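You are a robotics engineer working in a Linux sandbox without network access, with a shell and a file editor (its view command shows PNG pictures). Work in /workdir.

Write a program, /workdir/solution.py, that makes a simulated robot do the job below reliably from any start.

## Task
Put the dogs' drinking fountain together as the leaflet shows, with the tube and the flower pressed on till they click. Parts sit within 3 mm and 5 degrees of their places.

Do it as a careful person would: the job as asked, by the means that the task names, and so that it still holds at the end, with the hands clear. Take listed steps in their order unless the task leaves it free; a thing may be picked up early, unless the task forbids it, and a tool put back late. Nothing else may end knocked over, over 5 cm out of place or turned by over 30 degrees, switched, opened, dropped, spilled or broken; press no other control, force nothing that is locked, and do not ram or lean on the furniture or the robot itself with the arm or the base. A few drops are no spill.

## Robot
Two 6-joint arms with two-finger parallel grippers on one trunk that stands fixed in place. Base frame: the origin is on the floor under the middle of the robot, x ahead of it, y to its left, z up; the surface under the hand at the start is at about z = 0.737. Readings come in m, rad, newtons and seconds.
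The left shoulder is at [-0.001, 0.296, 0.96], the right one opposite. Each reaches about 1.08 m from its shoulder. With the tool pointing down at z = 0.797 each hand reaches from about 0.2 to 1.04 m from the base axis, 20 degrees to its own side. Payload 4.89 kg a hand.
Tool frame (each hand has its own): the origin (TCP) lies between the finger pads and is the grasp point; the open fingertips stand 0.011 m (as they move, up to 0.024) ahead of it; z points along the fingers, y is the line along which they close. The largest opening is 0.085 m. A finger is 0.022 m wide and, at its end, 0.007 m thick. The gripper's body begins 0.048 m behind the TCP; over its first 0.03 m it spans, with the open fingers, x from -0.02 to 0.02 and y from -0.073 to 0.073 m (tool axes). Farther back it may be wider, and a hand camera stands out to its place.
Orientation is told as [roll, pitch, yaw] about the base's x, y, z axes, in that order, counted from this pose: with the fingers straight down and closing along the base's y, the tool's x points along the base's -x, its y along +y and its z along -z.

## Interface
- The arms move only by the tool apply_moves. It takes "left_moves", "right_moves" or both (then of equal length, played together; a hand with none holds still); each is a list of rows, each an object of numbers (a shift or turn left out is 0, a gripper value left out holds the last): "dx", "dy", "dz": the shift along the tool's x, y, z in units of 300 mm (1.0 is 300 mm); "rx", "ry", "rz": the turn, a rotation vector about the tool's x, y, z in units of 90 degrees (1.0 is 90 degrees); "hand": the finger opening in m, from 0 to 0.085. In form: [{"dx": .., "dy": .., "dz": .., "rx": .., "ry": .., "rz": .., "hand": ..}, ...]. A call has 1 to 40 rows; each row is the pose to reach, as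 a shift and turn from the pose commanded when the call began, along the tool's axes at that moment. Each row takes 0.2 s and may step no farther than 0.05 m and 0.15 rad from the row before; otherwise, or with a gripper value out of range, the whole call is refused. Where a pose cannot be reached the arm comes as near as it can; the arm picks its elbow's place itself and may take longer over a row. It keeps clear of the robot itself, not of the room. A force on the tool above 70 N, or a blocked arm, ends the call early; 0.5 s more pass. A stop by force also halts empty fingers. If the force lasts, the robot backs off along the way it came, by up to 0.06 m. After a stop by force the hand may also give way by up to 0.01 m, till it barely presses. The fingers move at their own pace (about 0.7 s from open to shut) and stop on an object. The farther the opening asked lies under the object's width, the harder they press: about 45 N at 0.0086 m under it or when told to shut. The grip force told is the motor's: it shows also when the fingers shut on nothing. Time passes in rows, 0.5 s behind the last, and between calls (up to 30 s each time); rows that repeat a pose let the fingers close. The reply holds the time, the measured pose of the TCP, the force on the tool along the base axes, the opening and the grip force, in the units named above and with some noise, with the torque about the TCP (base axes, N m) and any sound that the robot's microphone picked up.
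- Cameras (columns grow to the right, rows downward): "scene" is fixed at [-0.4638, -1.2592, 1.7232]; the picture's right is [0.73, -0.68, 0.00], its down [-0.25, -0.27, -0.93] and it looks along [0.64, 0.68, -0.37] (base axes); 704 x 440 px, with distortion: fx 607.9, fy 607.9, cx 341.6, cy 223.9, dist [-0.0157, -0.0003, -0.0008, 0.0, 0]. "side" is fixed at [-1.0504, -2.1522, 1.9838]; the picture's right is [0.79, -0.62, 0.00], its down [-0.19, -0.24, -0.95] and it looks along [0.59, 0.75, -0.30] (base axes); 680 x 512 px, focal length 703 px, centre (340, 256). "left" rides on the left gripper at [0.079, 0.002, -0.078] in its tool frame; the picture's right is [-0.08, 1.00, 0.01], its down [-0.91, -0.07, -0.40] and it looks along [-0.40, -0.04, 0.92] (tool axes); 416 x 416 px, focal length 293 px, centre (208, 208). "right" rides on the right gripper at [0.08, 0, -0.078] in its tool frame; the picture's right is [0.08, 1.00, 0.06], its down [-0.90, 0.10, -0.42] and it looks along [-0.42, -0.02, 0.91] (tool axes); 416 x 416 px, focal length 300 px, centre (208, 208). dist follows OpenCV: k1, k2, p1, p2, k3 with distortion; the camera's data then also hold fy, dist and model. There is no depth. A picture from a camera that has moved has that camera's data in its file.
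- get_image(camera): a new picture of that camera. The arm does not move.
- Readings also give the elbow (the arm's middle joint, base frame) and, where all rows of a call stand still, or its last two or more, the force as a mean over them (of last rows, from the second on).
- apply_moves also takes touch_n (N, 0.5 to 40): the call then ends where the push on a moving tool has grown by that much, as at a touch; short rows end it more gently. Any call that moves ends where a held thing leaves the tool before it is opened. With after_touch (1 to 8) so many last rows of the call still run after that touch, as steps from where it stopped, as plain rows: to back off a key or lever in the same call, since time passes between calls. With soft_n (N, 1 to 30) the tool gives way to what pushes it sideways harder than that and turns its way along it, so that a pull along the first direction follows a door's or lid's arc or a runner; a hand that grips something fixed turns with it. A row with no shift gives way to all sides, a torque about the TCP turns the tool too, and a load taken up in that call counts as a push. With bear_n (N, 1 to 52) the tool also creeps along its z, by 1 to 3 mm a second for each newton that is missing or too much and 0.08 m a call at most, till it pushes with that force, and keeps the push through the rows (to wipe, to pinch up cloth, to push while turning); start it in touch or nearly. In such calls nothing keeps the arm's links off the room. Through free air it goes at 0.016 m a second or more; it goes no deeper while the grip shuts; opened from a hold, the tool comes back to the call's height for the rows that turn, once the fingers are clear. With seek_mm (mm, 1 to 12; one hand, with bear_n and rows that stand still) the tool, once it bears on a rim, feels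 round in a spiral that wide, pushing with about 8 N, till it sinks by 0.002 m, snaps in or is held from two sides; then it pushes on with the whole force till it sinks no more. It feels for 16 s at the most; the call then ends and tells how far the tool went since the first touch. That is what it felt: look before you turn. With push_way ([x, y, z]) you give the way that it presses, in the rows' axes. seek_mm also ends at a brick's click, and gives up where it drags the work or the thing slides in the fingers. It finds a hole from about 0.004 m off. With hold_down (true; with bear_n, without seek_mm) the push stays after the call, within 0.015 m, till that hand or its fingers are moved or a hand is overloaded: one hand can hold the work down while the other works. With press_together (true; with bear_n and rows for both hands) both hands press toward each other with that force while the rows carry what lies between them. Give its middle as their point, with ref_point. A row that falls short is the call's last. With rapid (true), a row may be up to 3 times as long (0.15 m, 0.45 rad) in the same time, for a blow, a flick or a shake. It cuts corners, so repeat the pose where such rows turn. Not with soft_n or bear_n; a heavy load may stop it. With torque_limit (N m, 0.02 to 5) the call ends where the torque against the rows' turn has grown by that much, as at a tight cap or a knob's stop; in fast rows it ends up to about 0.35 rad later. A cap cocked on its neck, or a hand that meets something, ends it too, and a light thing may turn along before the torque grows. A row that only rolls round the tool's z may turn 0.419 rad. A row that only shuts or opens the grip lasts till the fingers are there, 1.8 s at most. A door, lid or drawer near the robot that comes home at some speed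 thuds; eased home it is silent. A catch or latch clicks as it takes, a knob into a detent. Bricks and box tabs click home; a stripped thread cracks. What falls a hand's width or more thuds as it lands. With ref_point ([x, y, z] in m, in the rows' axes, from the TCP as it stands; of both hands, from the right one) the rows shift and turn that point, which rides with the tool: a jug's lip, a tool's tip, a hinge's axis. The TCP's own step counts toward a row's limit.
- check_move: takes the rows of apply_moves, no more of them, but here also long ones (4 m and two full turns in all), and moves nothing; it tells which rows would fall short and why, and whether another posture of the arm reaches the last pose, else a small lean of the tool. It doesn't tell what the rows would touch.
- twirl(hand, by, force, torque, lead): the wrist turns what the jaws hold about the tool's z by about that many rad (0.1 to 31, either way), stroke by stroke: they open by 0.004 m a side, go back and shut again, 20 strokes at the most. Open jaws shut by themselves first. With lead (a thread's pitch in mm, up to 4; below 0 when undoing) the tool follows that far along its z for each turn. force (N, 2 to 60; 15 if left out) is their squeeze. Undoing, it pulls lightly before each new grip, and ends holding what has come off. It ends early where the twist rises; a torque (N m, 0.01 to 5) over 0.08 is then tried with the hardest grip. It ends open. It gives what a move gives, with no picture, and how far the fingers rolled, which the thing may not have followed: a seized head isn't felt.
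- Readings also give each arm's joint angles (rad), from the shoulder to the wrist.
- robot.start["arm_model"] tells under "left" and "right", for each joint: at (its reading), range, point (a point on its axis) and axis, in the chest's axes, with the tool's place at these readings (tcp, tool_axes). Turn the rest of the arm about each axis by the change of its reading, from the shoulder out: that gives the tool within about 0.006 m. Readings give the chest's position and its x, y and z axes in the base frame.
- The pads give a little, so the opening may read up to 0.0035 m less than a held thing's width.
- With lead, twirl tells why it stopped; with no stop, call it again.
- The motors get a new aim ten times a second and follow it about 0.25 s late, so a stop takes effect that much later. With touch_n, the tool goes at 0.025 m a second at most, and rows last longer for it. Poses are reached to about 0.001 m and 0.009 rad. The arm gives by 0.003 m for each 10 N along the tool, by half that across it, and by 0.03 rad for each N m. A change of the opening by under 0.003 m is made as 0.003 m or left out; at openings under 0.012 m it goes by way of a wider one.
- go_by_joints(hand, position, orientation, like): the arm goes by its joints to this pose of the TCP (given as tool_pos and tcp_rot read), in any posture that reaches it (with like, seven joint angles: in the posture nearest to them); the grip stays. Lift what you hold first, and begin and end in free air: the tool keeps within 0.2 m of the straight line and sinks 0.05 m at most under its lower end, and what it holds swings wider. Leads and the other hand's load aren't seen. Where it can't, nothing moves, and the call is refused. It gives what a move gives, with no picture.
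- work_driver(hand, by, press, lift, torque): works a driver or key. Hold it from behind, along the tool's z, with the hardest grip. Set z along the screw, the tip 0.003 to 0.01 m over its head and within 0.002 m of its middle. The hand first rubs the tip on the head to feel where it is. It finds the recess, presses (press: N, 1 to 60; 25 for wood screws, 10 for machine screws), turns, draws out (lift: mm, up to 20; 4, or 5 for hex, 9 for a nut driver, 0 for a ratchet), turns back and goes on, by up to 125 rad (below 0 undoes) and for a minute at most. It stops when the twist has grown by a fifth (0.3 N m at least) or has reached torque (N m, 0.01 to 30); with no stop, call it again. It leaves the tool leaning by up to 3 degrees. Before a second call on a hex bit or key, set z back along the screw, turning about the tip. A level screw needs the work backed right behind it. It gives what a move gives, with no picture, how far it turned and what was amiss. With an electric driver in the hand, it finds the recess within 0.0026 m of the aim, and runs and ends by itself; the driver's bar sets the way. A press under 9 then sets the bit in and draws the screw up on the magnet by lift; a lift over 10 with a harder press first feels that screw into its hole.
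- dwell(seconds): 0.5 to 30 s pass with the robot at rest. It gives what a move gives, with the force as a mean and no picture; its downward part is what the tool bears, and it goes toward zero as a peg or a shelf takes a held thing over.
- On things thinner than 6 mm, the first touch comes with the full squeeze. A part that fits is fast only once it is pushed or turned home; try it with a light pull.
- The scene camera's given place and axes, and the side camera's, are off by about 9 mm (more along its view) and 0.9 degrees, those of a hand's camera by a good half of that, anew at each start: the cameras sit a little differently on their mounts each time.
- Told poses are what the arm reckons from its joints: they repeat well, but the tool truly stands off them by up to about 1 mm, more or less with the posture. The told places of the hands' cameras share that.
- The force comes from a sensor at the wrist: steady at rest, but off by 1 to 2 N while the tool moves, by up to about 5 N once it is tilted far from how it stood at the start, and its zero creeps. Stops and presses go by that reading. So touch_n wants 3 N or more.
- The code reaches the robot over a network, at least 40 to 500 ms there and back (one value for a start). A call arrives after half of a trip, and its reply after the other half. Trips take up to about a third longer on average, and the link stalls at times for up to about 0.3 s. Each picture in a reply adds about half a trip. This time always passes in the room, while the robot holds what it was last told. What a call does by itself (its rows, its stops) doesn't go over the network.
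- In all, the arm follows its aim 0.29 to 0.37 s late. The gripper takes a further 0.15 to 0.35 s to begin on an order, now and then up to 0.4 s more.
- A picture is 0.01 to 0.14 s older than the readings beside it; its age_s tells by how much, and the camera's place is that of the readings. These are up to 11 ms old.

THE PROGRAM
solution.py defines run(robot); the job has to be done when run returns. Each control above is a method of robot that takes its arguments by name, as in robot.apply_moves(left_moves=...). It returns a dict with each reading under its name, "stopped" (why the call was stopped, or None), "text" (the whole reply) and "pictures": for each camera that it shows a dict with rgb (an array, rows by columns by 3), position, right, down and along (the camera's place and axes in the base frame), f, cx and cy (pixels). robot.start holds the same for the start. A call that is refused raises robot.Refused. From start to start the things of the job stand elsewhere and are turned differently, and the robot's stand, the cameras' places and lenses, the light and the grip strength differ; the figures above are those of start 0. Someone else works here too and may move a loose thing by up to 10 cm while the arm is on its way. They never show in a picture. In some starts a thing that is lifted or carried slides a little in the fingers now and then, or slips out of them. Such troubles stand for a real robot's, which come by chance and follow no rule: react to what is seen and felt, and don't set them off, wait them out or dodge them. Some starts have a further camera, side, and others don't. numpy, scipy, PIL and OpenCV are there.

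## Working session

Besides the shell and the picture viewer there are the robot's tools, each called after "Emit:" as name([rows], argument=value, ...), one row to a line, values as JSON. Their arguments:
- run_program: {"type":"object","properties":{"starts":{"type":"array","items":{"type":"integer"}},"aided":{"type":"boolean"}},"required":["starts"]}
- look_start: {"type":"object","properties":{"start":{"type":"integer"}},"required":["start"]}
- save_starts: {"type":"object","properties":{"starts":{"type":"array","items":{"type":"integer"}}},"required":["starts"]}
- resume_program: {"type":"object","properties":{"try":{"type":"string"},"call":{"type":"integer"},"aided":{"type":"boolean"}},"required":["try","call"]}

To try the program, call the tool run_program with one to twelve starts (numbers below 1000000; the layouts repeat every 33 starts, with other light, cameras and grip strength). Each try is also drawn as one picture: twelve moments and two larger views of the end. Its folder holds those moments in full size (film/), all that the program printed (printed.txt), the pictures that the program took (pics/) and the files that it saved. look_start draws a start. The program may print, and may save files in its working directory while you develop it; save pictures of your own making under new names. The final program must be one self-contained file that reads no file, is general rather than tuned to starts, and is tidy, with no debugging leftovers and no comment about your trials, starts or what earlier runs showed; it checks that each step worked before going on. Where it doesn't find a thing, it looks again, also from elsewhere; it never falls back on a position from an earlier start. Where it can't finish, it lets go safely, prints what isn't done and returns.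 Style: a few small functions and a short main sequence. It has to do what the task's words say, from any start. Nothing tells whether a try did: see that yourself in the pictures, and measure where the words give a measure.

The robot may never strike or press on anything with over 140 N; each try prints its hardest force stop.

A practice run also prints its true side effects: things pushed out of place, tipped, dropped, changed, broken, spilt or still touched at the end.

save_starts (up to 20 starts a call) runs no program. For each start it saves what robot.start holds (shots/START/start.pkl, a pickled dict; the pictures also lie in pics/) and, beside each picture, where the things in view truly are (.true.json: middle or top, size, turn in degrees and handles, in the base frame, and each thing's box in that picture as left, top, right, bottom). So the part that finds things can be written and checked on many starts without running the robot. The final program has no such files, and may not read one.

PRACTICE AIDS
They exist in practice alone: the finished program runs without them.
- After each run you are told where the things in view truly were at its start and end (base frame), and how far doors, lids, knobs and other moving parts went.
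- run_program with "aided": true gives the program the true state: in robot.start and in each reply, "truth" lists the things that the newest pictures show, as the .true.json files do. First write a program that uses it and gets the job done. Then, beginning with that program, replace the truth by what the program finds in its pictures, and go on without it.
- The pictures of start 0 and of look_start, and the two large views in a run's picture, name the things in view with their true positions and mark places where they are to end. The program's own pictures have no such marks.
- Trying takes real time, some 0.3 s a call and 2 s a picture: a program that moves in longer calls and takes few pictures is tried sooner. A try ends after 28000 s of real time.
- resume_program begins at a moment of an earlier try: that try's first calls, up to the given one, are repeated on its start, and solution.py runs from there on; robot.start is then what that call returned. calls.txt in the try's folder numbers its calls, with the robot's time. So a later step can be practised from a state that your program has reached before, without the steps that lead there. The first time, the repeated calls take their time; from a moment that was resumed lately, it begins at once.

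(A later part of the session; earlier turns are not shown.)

```bash
cd /workdir; cat dev/build.sh; cat dev/p1_vision.py
```

```text
cd /workdir/dev; cat p1_vision.py p2_arm.py p3_task.py > clean.py; cat clean.py p9_debug.py > dbg.py
if [ "$1" = clean ]; then cp clean.py ../solution.py; else cp dbg.py ../solution.py; fi; python3 -c "import dbg"; date
"""Puts the dogs' drinking fountain together in the order of its leaflet."""
from collections import namedtuple
from functools import cache
from itertools import product

import cv2
import numpy as np
from scipy.spatial.transform import Rotation

MM = 0.001
DEG = np.pi / 180
UP = np.array([0.0, 0.0, 1.0])
DOWN = np.diag([-1.0, 1.0, -1.0])
TABLE = 0.737       # rough height of the table top; the cameras measure it
BOARD = 8 * MM      # thickness of the boards that parts may stand on
OVERSHOOT = 0.03    # how far past the fountain a wide part is held, so that the camera sees the basin's rim


# ---------------------------------------------------------------- parts

class Part:
    """A round part; lengths are given in mm and kept in m.

    rings: its shape as (inner radius, outer radius, bottom, top[, depth of petals]), upward from its foot
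    hue, light: its colour's direction from grey in degrees, or else its range of log brightness against the table
    sure: the support from the pictures at which there is no need to search on
    grip: the width to hold, its height, the lowest height for a fingertip, and how far under the width to close
    seat, entry: the height of its foot over the table when it is home, and where it first meets the fountain
    short: how far short of home it may stop and yet be on its way in
    mate: the part that it has to be centred on
    push: the opening of the fingers, and the height of their tips over its foot, to press it down
    """

    def __init__(self, name, rings, hue=None, light=(-9, 9), sure=0.66, grip=(0, 0, 0, 0), seat=0, entry=0, short=2,
                 mate=None, push=(0, 0), clicks=False):
        self.name, self.hue, self.light, self.sure, self.mate, self.clicks = name, hue, light, sure, mate, clicks
        self.rings = np.array([(*ring, 0)[:5] for ring in rings]) * MM
        self.radius = (self.rings[:, 1] + self.rings[:, 4]).max()
        self.height, self.wide = self.rings[:, 3].max(), self.radius > 0.05
        self.width, self.grip_height, self.grip_floor, self.squeeze = np.array(grip) * MM
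        self.seat, self.entry, self.short, self.push_gap, self.push_height = np.array((seat, entry, short) + push) * MM
        self.pose, self.astray, self.clicked = None, False, False


BASIN = Part('basin', ((80.5, 84, 5.5, 79.6), (72, 80.5, 10, 46.6), (0, 72, 6, 10), (22.3, 29, 10, 14.3)), hue=132)
PUMP = Part('pump', ((0, 21.4, 0.8, 30), (0, 4.3, 32, 42.5)), light=(-9, -0.25), sure=0.58,
            grip=(43, 22, 11, 9), seat=6, entry=15, push=(22, 31))
FOAM = Part('foam sleeve', ((22.1, 28.9, 0.8, 23.5),), hue=-85,
            grip=(58, 15, 5, 4), seat=14.5, entry=38, short=14, mate=PUMP, push=(46, 24))
TUBE = Part('riser tube', ((0, 7.4, 0, 72), (0, 4.3, 72, 81)), light=(-9, 0.05), sure=0.48,
            grip=(15, 58, 30, 15), seat=38, entry=50, short=4, mate=PUMP, push=(0, 82), clicks=True)
HOLDER = Part('filter holder', ((74, 78, 0, 14), (13, 74, 0, 4), (8, 13, 4, 27.5)),
              grip=(26, 20, 7, 10), seat=46.6, entry=120, mate=TUBE, push=(60, 4))
CARTRIDGE = Part('cartridge', ((13.5, 28.9, 0.8, 17.3),), hue=-172,
                 grip=(58, 12, 4.5, 10), seat=50.6, entry=120, mate=HOLDER, push=(36, 18))
DISH = Part('drinking dish', ((81.9, 85, 6.4, 13.5), (15, 81, 6.4, 9.7), (8, 15, 9.7, 31)),
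            grip=(30, 24, 12.5, 11), seat=73.3, entry=120, mate=TUBE, push=(60, 10))
FLOWER = Part('flower', ((0, 7.4, 0, 15), (0, 24.6, 15, 22.6, 2.6), (0, 9.1, 22.6, 25.8), (0, 2.6, 27.5, 28)), hue=8,
              sure=0.6, grip=(53, 19, 5, 12), seat=110, entry=120, short=5, mate=DISH, push=(0, 28), clicks=True)
LEAFLET = (PUMP, FOAM, TUBE, HOLDER, CARTRIDGE, DISH, FLOWER)


class Trouble(Exception):
    """A step did not work out."""


# ---------------------------------------------------------------- geometry

def frame(position=(0, 0, 0), axes=np.eye(3)):
    pose = np.eye(4)
    pose[:3, :3], pose[:3, 3] = axes, position
    return pose


def turn(vector):
    return Rotation.from_rotvec(vector).as_matrix()


def nudged(pose, step):
    """The pose shifted and turned along its own axes."""
    return pose @ frame(step[:3], turn(step[3:]))


def shifted(pose, shift):
    return frame(shift) @ pose


def carried(pose, points):
    return points @ pose[:3, :3].T + pose[:3, 3]


def unit(vectors):
    return vectors / (np.linalg.norm(vectors, axis=-1, keepdims=True) + 1e-12)


def apart(one, other):
    """The level distance between two poses."""
    return np.linalg.norm(one[:2, 3] - other[:2, 3])


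def tilt(pose):
    return np.arccos(pose[2, 2].clip(-1, 1))


def best(finds):
    """Of pairs of pose and score, the one with the highest score."""
    return max(finds, key=lambda find: find[1], default=(None, 0))


def circle(radius, height, angles, petals=0.0):
    radius = radius + petals * np.cos(6 * angles)
    return np.c_[radius * np.cos(angles), radius * np.sin(angles), np.full(len(angles), height)]


def hidden(points, eye, part, margin=-0.3 * MM):
    """Which points the part hides from the eye; all in the part's frame."""
    ray = eye - points + 1e-9
    nearest = -(points[:, :2] * ray[:, :2]).sum(1) / (ray[:, :2] ** 2).sum(1)
    result = np.zeros(len(points), bool)
    for inner, outer, bottom, top, petals in part.rings:
        faces = (np.array([[bottom - margin], [top + margin]]) - points[:, 2]) / ray[:, 2]
        enter, leave = np.sort(faces, axis=0).clip(0, 1)
        x, y, _ = (points + np.array([enter, leave, nearest.clip(enter, leave)])[..., None] * ray).T
        radii = np.hypot(x, y) - petals * np.cos(6 * np.arctan2(y, x))
        result |= (leave > enter) & (radii.min(1) < outer + margin) & (radii.max(1) > inner - margin)
    return result


def outline(part, eye, spacing):
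    """Points and tangents of the part's edges as the eye sees them; all in the part's frame."""
    rims, points, tangents = set(), [], []
    for inner, outer, bottom, top, petals in part.rings:
        rims |= {(radius, height, wave) for radius, wave in ((inner, 0), (outer, petals))
                 for height in (bottom, top) if radius}
        if not petals and np.hypot(*eye[:2]) > outer:
            flanks = np.arctan2(eye[1], eye[0]) + np.array([-1, 1]) * np.arccos(outer / np.hypot(*eye[:2]))
            for height in np.arange(bottom + spacing, top - spacing / 2, spacing):
                points.append(circle(outer, height, flanks))
                tangents.append([UP, UP])
    for radius, height, petals in sorted(rims):
        angles = np.linspace(0, 2 * np.pi, int(3 + 6 * radius / (1 + radius / 0.06) / spacing), endpoint=False)
        points.append(circle(radius, height, angles, petals))
        tangents.append(unit(circle(radius, height, angles + 0.01, petals) - points[-1]))
    points, tangents = np.vstack(points), np.vstack(tangents)
    shown = ~hidden(points, eye, part)
    return points[shown], tangents[shown]


def skin(part):
    """Points on the outside of the part."""
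    return np.vstack([circle(outer, height, np.arange(0, 2 * np.pi, np.pi / (4 + outer // 0.01)))
                      for _, outer, bottom, top, _ in part.rings
                      for height in np.linspace(bottom, top, 2 + int((top - bottom) / 0.015))])


def fingertip(gap):
    """How far the fingertips stand ahead of the TCP at this opening."""
    return np.sqrt(0.057 ** 2 - (gap / 2 - 0.005) ** 2) - 0.0325


# ---------------------------------------------------------------- seeing

def sample(image, pixels, border=0):
    maps = pixels.astype(np.float32).reshape(-1, pixels.shape[-2], 2)
    values = cv2.remap(image, maps, None, cv2.INTER_LINEAR, borderValue=border)
    return values.reshape(pixels.shape[:-1] + image.shape[2:])


def camera_pose(picture):
    axes = np.array([picture['right'], picture['down'], picture['along']]).T
    return frame(picture['position'], Rotation.from_matrix(axes).as_matrix())


class View:
    """A hand camera's picture, with its edge directions and the pixels that the gripper leaves free."""

    def __init__(self, picture, mount, correction, gap):
        told = camera_pose(picture)
        self.told, self.camera = told, told @ correction
        self.focal, self.centre = picture['f'], np.array([picture['cx'], picture['cy']]) - 0.5
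        self.image = cv2.GaussianBlur(np.asarray(picture['rgb'], np.float32), (0, 0), 0.8)
        dx, dy = (0.7 * cv2.Scharr(np.sqrt(self.image + 3), -1, i, 1 - i) for i in (1, 0))
        xx, yy, xy = (dx * dx).sum(2), (dy * dy).sum(2), (dx * dy).sum(2)
        self.noise = float(np.sqrt(np.percentile(xx + yy, 40)) + 0.3)
        self.edges = np.dstack([xx - yy, 2 * xy]) / (xx + yy + (2.5 * self.noise) ** 2)[..., None]
        self.free = np.zeros(xx.shape, np.float32)
        self.free[4:-4, 4:-4] = 1
        self.tool, self.likeness = told @ np.linalg.inv(mount), cache(self.likeness)
        self.blank_gripper(self.tool, gap)

    def blank_gripper(self, tool, gap):
        tip, pad = fingertip(gap), gap / 2 - MM
        sections = [(0.012, pad, pad + 0.013, tip + MM), (0.014, pad, pad + 0.023, tip - 0.036),
                    (0.019, pad, pad + 0.034, tip - 0.048), (0.02, 0.006, 0.07, -0.06)]
        for side, pair in product((-1, 1), zip(sections, sections[1:])):
            self.blank(carried(tool, np.array([(x, side * y, z) for half, near, far, z in pair
                                               for x in (-half, half) for y in (near, far)])))
        self.blank(carried(tool, np.array(list(product((-0.021, 0.021), (-0.05, 0.05), (-0.046, -0.06))))))

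    def blank(self, points):
        cv2.fillConvexPoly(self.free, cv2.convexHull(self.project(points).round().astype(np.int32)), 0)

    def project(self, points, camera=None):
        camera = self.camera if camera is None else camera
        local = (points - camera[:3, 3]) @ camera[:3, :3]
        return local[..., :2] / local[..., 2:].clip(0.005) * self.focal + self.centre

    def contour(self, part, pose, others=(), spacing=2.5 * MM):
        """The part's visible edge points in its own frame, with their normals in the picture."""
        eye = self.camera[:3, 3]
        points, tangents = outline(part, carried(np.linalg.inv(pose), eye), spacing)
        for other in others:
            into = np.linalg.inv(other.pose)
            shown = ~hidden(carried(into @ pose, points), carried(into, eye), other, MM)
            points, tangents = points[shown], tangents[shown]
        along = self.project(carried(pose, points + tangents * 1e-4)) - self.project(carried(pose, points))
        return points, unit(along[:, ::-1] * (1, -1))

    def agreement(self, points, normals):
        """The summed fit of the picture's edges to these, and the number of them in sight."""
        if not len(normals):
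            return np.zeros((2,) + points.shape[:-2])
        pixels = self.project(points)
        wanted = np.c_[normals[:, 0] ** 2 - normals[:, 1] ** 2, 2 * normals[:, 0] * normals[:, 1]]
        free = sample(self.free, pixels)
        return np.array([((sample(self.edges, pixels) * wanted).sum(-1) * free).sum(-1), free.sum(-1)])

    def likeness(self, part):
        """Which pixels have the part's colour, taking the table for grey."""
        logs = np.log(self.image + 4)
        light = logs.mean(2)
        tint = logs - light[..., None]
        red, green, blue = np.moveaxis(tint - np.median(tint[self.free > 0], axis=0), 2, 0)
        colour = red - green + 1j * (blue - (red + green) / 2)
        light -= np.median(light[self.free > 0])
        if part.hue is None:
            return np.float32((abs(colour) < 0.25) & (light > part.light[0]) & (light < part.light[1]))
        return np.float32((abs(colour) > 0.18) & (abs(np.angle(colour / np.exp(1j * part.hue * DEG))) < 35 * DEG))

    def trace(self, part, pose, others, reach):
        """Pairs the part's edge points with the nearest strong edges within reach pixels."""
        points, normals = self.contour(part, pose, others)
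        if not len(points):
            return points, normals, normals, np.zeros(0)
        pixels = self.project(carried(pose, points))
        steps = np.arange(-reach - 1, reach + 1.01, 0.2)
        lines = pixels[:, None] + steps[:, None] * normals[:, None]
        colours = sum(sample(self.image, lines + k * normals[:, None, ::-1] * (1, -1)) for k in (-1.5, 0, 1.5)) / 3
        slope, steps = np.linalg.norm(colours[:, 8:] - colours[:, :-8], axis=2) / 1.6, steps[5:-5]
        peaks = slope[:, 1:-1] * (slope[:, 1:-1] >= np.maximum(slope[:, 2:], slope[:, :-2]))
        strength = peaks ** 2 / (peaks ** 2 + (3 * self.noise) ** 2)
        best = (strength * np.exp(-(steps / reach) ** 2)).argmax(1)
        pixels = pixels + steps[best, None] * normals
        return points, normals, pixels, strength[np.arange(len(best)), best] * (sample(self.free, pixels) > 0.99)


def support(views, part, pose, others=(), shifts=np.zeros((1, 3)), spacing=2.5 * MM):
    """How well the pictures bear out the part at this pose, from 0 to 1, for each of the shifts."""
    total = 0
    for view in views:
        points, normals = view.contour(part, pose, others, spacing)
        total = total + view.agreement(carried(pose, points) + shifts[:, None], normals)
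    return total[0] / (total[1] + 0.05 / spacing)


def grid(reach, step, heights=(0,)):
    line = np.arange(-reach, reach + step / 2, step)
    return np.array(list(product(line, line, heights)))


def robust_step(misfit, weights, drift, slack, scale):
    """A Gauss-Newton step that shrinks the misfit (px) and keeps drift + step within about slack."""
    errors = misfit(np.zeros(len(slack)))
    jacobian = np.array([(misfit(1e-6 * way) - errors) / 1e-6 for way in np.eye(len(slack))]).T
    step = np.zeros(len(slack))
    for _ in range(6):
        weighted = jacobian.T * 0.1 * weights / (1 + ((errors + jacobian @ step) / scale) ** 2)
        step = -np.linalg.solve(weighted @ jacobian + np.diag(slack ** -2.0), weighted @ errors + drift / slack ** 2)
    return step


def refine(views, part, pose, slack, others=(), reaches=(4, 3, 2, 1.5)):
    """Fits the pose to the pictures' edges; slack is its freedom along and about its own axes."""
    drift = np.zeros(6)
    for reach in reaches:
        traces = [view.trace(part, pose, others, reach) for view in views]

        def misfit(step):
            return np.concatenate([((view.project(carried(nudged(pose, step), points)) - pixels) * normals).sum(1)
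                                   for view, (points, normals, pixels, _) in zip(views, traces)])

        step = robust_step(misfit, np.concatenate([trace[3] for trace in traces]), drift, np.array(slack), reach / 4)
        pose, drift = nudged(pose, step), drift + step
    return pose


def freedom(sideways, height, tilt=0.0, spin=0.0):
    """Slack for refine, from mm and degrees."""
    return np.array([sideways * MM] * 2 + [height * MM] + [tilt * DEG] * 2 + [spin * DEG]) + 1e-6


def spins(part, pose):
    return [nudged(pose, (0, 0, 0, 0, 0, spin * DEG)) for spin in (range(0, 60, 10) if part is FLOWER else (0,))]


def match(views, part, poses, shifts, slack, others=(), tries=3):
    """The part's best pose near any of the poses under any of the shifts, and its support."""
    scores = np.array([support(views, part, pose, others, shifts, 4 * MM) for pose in poses])
    fits = [refine(views, part, shifted(poses[i], shifts[j]), slack, others)
            for i, j in zip(*np.unravel_index(np.argsort(-scores, None)[:tries], scores.shape))]
    return best((pose, support(views, part, pose, others)[0]) for pose in fits)


def settle(views, part, pose, others):
    """Like match, for a part that may lie askew and is only roughly at this pose."""
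    pose = refine(views, part, pose, freedom(8, 8, 12), others, (8, 6, 4, 3))
    return match(views, part, spins(part, pose), np.zeros((1, 3)), freedom(5, 5, 8, 20), others, 2)


def body_points(part):
    """A few points inside the part's largest ring."""
    volumes = (part.rings[:, 1] ** 2 - part.rings[:, 0] ** 2) * (part.rings[:, 3] - part.rings[:, 2])
    inner, outer, bottom, top, _ = part.rings[volumes.argmax()]
    points = circle(0.4 * inner + 0.6 * outer, 0, np.arange(10) * 2.4)
    points[:, 2] = np.linspace(bottom, top, 12)[1:-1]
    return points


def colour_share(views, part, pose, shifts=np.zeros((1, 3))):
    """The share of the part's body that shows its colour if it is at this pose, for each of the shifts."""
    like = seen = 0
    for view in views:
        pixels = view.project(carried(pose, body_points(part)) + shifts[:, None])
        free = sample(view.free, pixels)
        like, seen = like + (sample(view.likeness(part), pixels) * free).sum(1), seen + free.sum(1)
    return like / (seen + 1.5)


def search(views, part, middle, reach, heights, others=(), play=0.3):
    """The likeliest upright pose of the part near middle, and its support; play is the heights' doubt in mm."""
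    tile, finds = grid(0.045, 0.003, heights), []
    for corner in middle + grid(np.ceil(reach / 0.09 - 0.5) * 0.09, 0.09):
        shifts = tile[colour_share(views, part, frame(corner), tile) > 0.6]
        if len(shifts):
            scores = support(views, part, frame(corner), others, shifts, 7 * MM)
            finds.append((frame(corner + shifts[scores.argmax()]), scores.max()))
    return best(match(views, part, spins(part, pose), grid(0.003, 0.0015), freedom(5, play, 0, 20), others, 1)
                for pose, _ in sorted(finds, key=lambda find: -find[1])[:8])


def relief(spots, parts):
    """The height of the table, or of the upright parts on it, at the spots."""
    heights = spots[:, 2]
    for part in parts:
        radii = np.linalg.norm(spots[:, :2] - part.pose[:2, 3], axis=1)
        for inner, outer, _, top, _ in part.rings:
            heights = np.maximum(heights, (part.pose[2, 3] + top) * ((radii > inner - MM) & (radii < outer + MM)))
    return np.float32(heights)


def landings(part, spots, step, others):
    """For attitudes all round: the part's pose, and the shifts that rest it on what lies at each spot of a grid."""
    ground = relief(spots, others).reshape(round(len(spots) ** 0.5), -1).T.copy()
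    for slope in np.arange(0, 61 if part.wide else 181, 10 if part.wide else 15) * DEG:
        for heading in np.linspace(0, 2 * np.pi, int(1.01 + 35 * np.sin(slope)), endpoint=False):
            axes = turn(heading * UP) @ turn((0, slope, 0))
            pose = frame(-axes[:, 2] * part.height / 2, axes)
            points = carried(pose, skin(part))
            heights = (sample(ground, (spots[:, None] - spots[0] + points)[..., :2] / step) - points[:, 2]).max(1)
            for level in spots[0, 2] + np.array([0, BOARD]):
                yield pose, np.c_[spots[:, :2], np.maximum(heights, level - points[:, 2].min())]


def hunt(views, part, middle, others):
    """The likeliest pose near middle of a part that may have fallen any way up, and its support."""
    spots = middle + grid(0.2, 4 * MM)
    scores, poses, finds = np.zeros(len(spots)), np.zeros((len(spots), 4, 4)), []
    for pose, shifts in landings(part, spots, 4 * MM, others):
        likely = np.flatnonzero(colour_share(views, part, pose, shifts) > 0.4)
        if len(likely):
            new = support(views, part, shifted(pose, middle), (), shifts[likely] - middle, 7 * MM)
            better = likely[new > scores[likely]]
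            scores[likely] = np.maximum(scores[likely], new)
            poses[better] = pose
            poses[better, :3, 3] += shifts[better]
    while len(finds) < 40 and scores.max() > 0.05:
        top = scores.argmax()
        pose, score = settle(views, part, poses[top], others)
        finds.append((pose, score * (colour_share(views, part, pose)[0] > 0.35)))
        scores[np.linalg.norm(spots - spots[top], axis=1) < 9 * MM] = 0
    return best(finds)


def solve_mount(views, sightings, guess, doubt):
    """The camera's true place on its bracket, and the basin's pose, from its sightings in the views."""
    prior = state = np.r_[np.zeros(6), guess[:3, 3]]
    slack = np.r_[[0.01] * 3, [0.02] * 3, [doubt] * 3]
    for reach in (2, 3, 2, 1.5):
        traces = [view.trace(BASIN, pose, (), reach) for view, pose in zip(views, sightings)]

        def misfit(step):
            new = state + step
            return np.concatenate([((view.project(points + new[6:], nudged(view.told, new[:6])) - pixels)
                                    * normals).sum(1) for view, (points, normals, pixels, _) in zip(views, traces)])

        for scale in (10, reach / 4):
            state = state + robust_step(misfit, np.concatenate([trace[3] for trace in traces]),
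                                        state - prior, slack, scale)
        sightings = [frame(state[6:])] * len(views)
        for view in views:
            view.camera = nudged(view.told, state[:6])
    return nudged(np.eye(4), state[:6]), frame(state[6:])
```

```bash
cd /workdir; cat dev/p2_arm.py
```

```text
# ---------------------------------------------------------------- arms

def leaning(heading, lean):
    """Tool axes with the camera facing the heading and the fingers tipped that way by lean."""
    return turn(heading * UP) @ turn((0, -lean, 0)) @ DOWN


def raised(pose, height):
    """The pose lifted to at least this height."""
    return shifted(pose, max(0, height - pose[2, 3]) * UP)


class Arm:
    """One arm with its gripper and camera; aim is the commanded pose, pose the measured one."""

    def __init__(self, robot, side):
        self.robot, self.side, self.sign = robot, side, 1 if side == 'left' else -1
        self.shoulder = np.add(robot.start['arm_model'][side]['point'][0], robot.start['chest position'])
        self.clicks = 0
        self.read(robot.start)
        self.aim, self.correction = self.pose, np.eye(4)
        self.mount = np.linalg.inv(self.pose) @ camera_pose(robot.start['pictures'].get(side) or self.picture())

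    def read(self, reply):
        self.pose = frame(reply[f'{self.side}_tool_pos'],
                          Rotation.from_euler('xyz', reply[f'{self.side}_tcp_rot']).as_matrix() @ DOWN)
        self.gap, self.stopped = reply[f'{self.side}_finger_gap'], reply['stopped'] or ''
        self.clicks += any(sound in str(reply.get('heard')) for sound in ('snap', 'click'))

    def picture(self):
        return self.robot.get_image(camera=self.side)['pictures'][self.side]

    def look(self):
        return View(self.picture(), self.mount, self.correction, self.gap)

    def rows(self, poses, step):
        """Rows for apply_moves that lead from the commanded pose straight through the poses."""
        rows = []
        for begin, end in zip((self.aim,) + poses, poses):
            shift = end[:3, 3] - begin[:3, 3]
            twist = Rotation.from_matrix(end[:3, :3] @ begin[:3, :3].T).as_rotvec()
            count = int(max(np.linalg.norm(shift) / step, np.linalg.norm(twist) / 0.13)) + 1
            for share in np.arange(1, count + 1) / count:
                pose = frame(begin[:3, 3] + share * shift, turn(share * twist) @ begin[:3, :3])
                local = np.linalg.inv(self.aim) @ pose
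                values = np.r_[local[:3, 3] / 0.3, Rotation.from_matrix(local[:3, :3]).as_rotvec() / (90 * DEG)]
                rows.append(dict(zip(('dx', 'dy', 'dz', 'rx', 'ry', 'rz'), values.tolist())))
        return rows

    def play(self, rows, **options):
        try:
            self.read(self.robot.apply_moves(**{f'{self.side}_moves': rows}, **options))
        except self.robot.Refused as refusal:
            raise Trouble(f'a move was refused: {refusal}') from None

    def move(self, *poses, gap=None, step=0.04):
        """Moves through free air; raises Trouble if the arm is stopped or falls short."""
        rows, before = self.rows(poses, step), self.gap
        if len(rows) > 40 and len(poses) > 1:
            self.move(*poses[:-1], gap=gap, step=step)
            return self.move(poses[-1], step=step)
        self.play(rows if gap is None else [dict(row, hand=float(gap)) for row in rows])
        miss = self.pose[:3, 3] - poses[-1][:3, 3]
        if self.stopped or np.linalg.norm(miss) > 8 * MM:
            self.aim = self.pose
            if 'left the tool' in self.stopped and self.gap > before - 3 * MM:  # a soft thing may only have shifted
                return self.move(*poses, gap=gap, step=step)
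            raise Trouble(self.stopped or f'the {self.side} arm fell short')
        askew = abs(self.pose[:3, :3] - poses[-1][:3, :3]).max() > 0.012
        self.aim = self.pose if askew or np.linalg.norm(miss) > 1.5 * MM else shifted(poses[-1], 0.25 * miss)

    def feel(self, pose, newtons, step=3 * MM):
        """Moves toward the pose until the push has grown by so many newtons or what is held gives way."""
        begin, way = self.aim[:3, 3], unit(pose[:3, 3] - self.aim[:3, 3])
        self.play(self.rows((pose,), max(step, (pose[:3, 3] - begin) @ way / 39)), touch_n=newtons)
        if self.stopped and not any(reason in self.stopped for reason in ('as was asked', 'left the tool')):
            self.aim = self.pose
            raise Trouble(self.stopped)
        self.aim = frame(begin + way * ((self.pose[:3, 3] - begin) @ way), pose[:3, :3]) if self.stopped else pose

    def set_gap(self, gap):
        for _ in range(3):
            self.play([{'hand': float(np.clip(gap, 0, 0.085))}])
            if not self.stopped:
                return
            self.aim = self.pose

    def bearing(self, point):
        """The heading of the arm's plane when its wrist is over the point."""
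        x, y, _ = point - self.shoulder
        return np.arctan2(y, x) + self.sign * np.arcsin(min(1, 0.134 / np.hypot(x, y)))

    def wrist(self, pose):
        """The places of the three wrist joints at this pose, from the hand inward."""
        last = pose[:3, 3] - 0.242 * pose[:3, 2]
        heading = self.bearing(last)
        across = np.array([-np.sin(heading), np.cos(heading), 0])
        middle = last - 0.1 * unit(np.cross(pose[:3, 2], across))
        return np.array([last, middle, middle + self.sign * 0.134 * across])

    def posture(self, pose):
        """The distance from shoulder to wrist and the roll of the last joint at this pose."""
        last, middle, inner = self.wrist(pose)
        x, y, _ = (last - middle) @ pose[:3, :3]
        return np.linalg.norm(inner - self.shoulder), np.arctan2(y, -x)

    def reaches(self, *poses):
        return all(0.24 < stretch < 0.803 and abs(roll) < 2.7 for stretch, roll in map(self.posture, poses))

    def viewpoint(self, target, distance, swing=0.0, lean=0.0):
        """A pose in reach, as near to this swing and lean as may be, that aims the camera at the target."""
        for share, lean in product((1, 0.6, 0.3, 0), np.arange(lean, 46 * DEG, 5 * DEG)):
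            axes = leaning(self.bearing(target) + share * swing, lean)
            pose = frame(target - axes @ (self.mount[:3, 3] + distance * self.mount[:3, 2]), axes)
            if self.reaches(pose):
                return pose
        raise Trouble(f'the {self.side} hand cannot look at {target.round(2)}')


def gripper_points(gap):
    """Points on the outside of fingers, gripper, camera and wrist, in the tool frame."""
    tip, pad = fingertip(gap), gap / 2
    corners = [(0.011, pad, tip), (0.011, pad + 0.008, tip), (0.008, pad + 0.013, tip - 0.008),
               (0.012, pad + 0.019, tip - 0.026), (0.016, pad + 0.028, tip - 0.042),
               (0.02, 0.06 + 0.3 * pad, -0.055), (0.04, 0.045, -0.08), (0.06, 0.06, -0.2)]
    points = [(x * i, y * j, z) for x, y, z in corners for i in (-1, 0, 1) for j in (-1, 1)]
    camera = [(x, y, -0.042 - 0.43 * x) for x in np.linspace(0.04, 0.1, 11) for y in np.linspace(-0.025, 0.025, 5)]
    return np.array(points + camera)


def clearance(points, parts):
    """The least distance of the points from the parts, taken to be solid down to the table."""
    least = 0.02
    for part in parts:
        x, y, z = carried(np.linalg.inv(part.pose), points).T
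        inner, outer, bottom, top, petals = part.rings.T[..., None]
        radial = np.maximum(inner - np.hypot(x, y), np.hypot(x, y) - outer - petals)
        axial = z - top if tilt(part.pose) < 20 * DEG else np.maximum(z - top, bottom - z)
        least = min(least, np.maximum(radial, axial).min())
    return least


def hold(part, lean, depth):
    """The tool's pose in the part's frame when it grips with this lean, its tips at most depth past the grip."""
    if abs(lean) < 50 * DEG:
        depth = min(depth, (part.grip_height - part.grip_floor - 0.011 * abs(np.sin(lean))) / np.cos(lean))
    axes = leaning(0, lean)
    return frame(part.grip_height * UP - axes[:, 2] * (fingertip(part.width) - depth), axes)


def backed(pose, distance):
    """The tool pose drawn back along the fingers."""
    return shifted(pose, -distance * pose[:3, 2])
```

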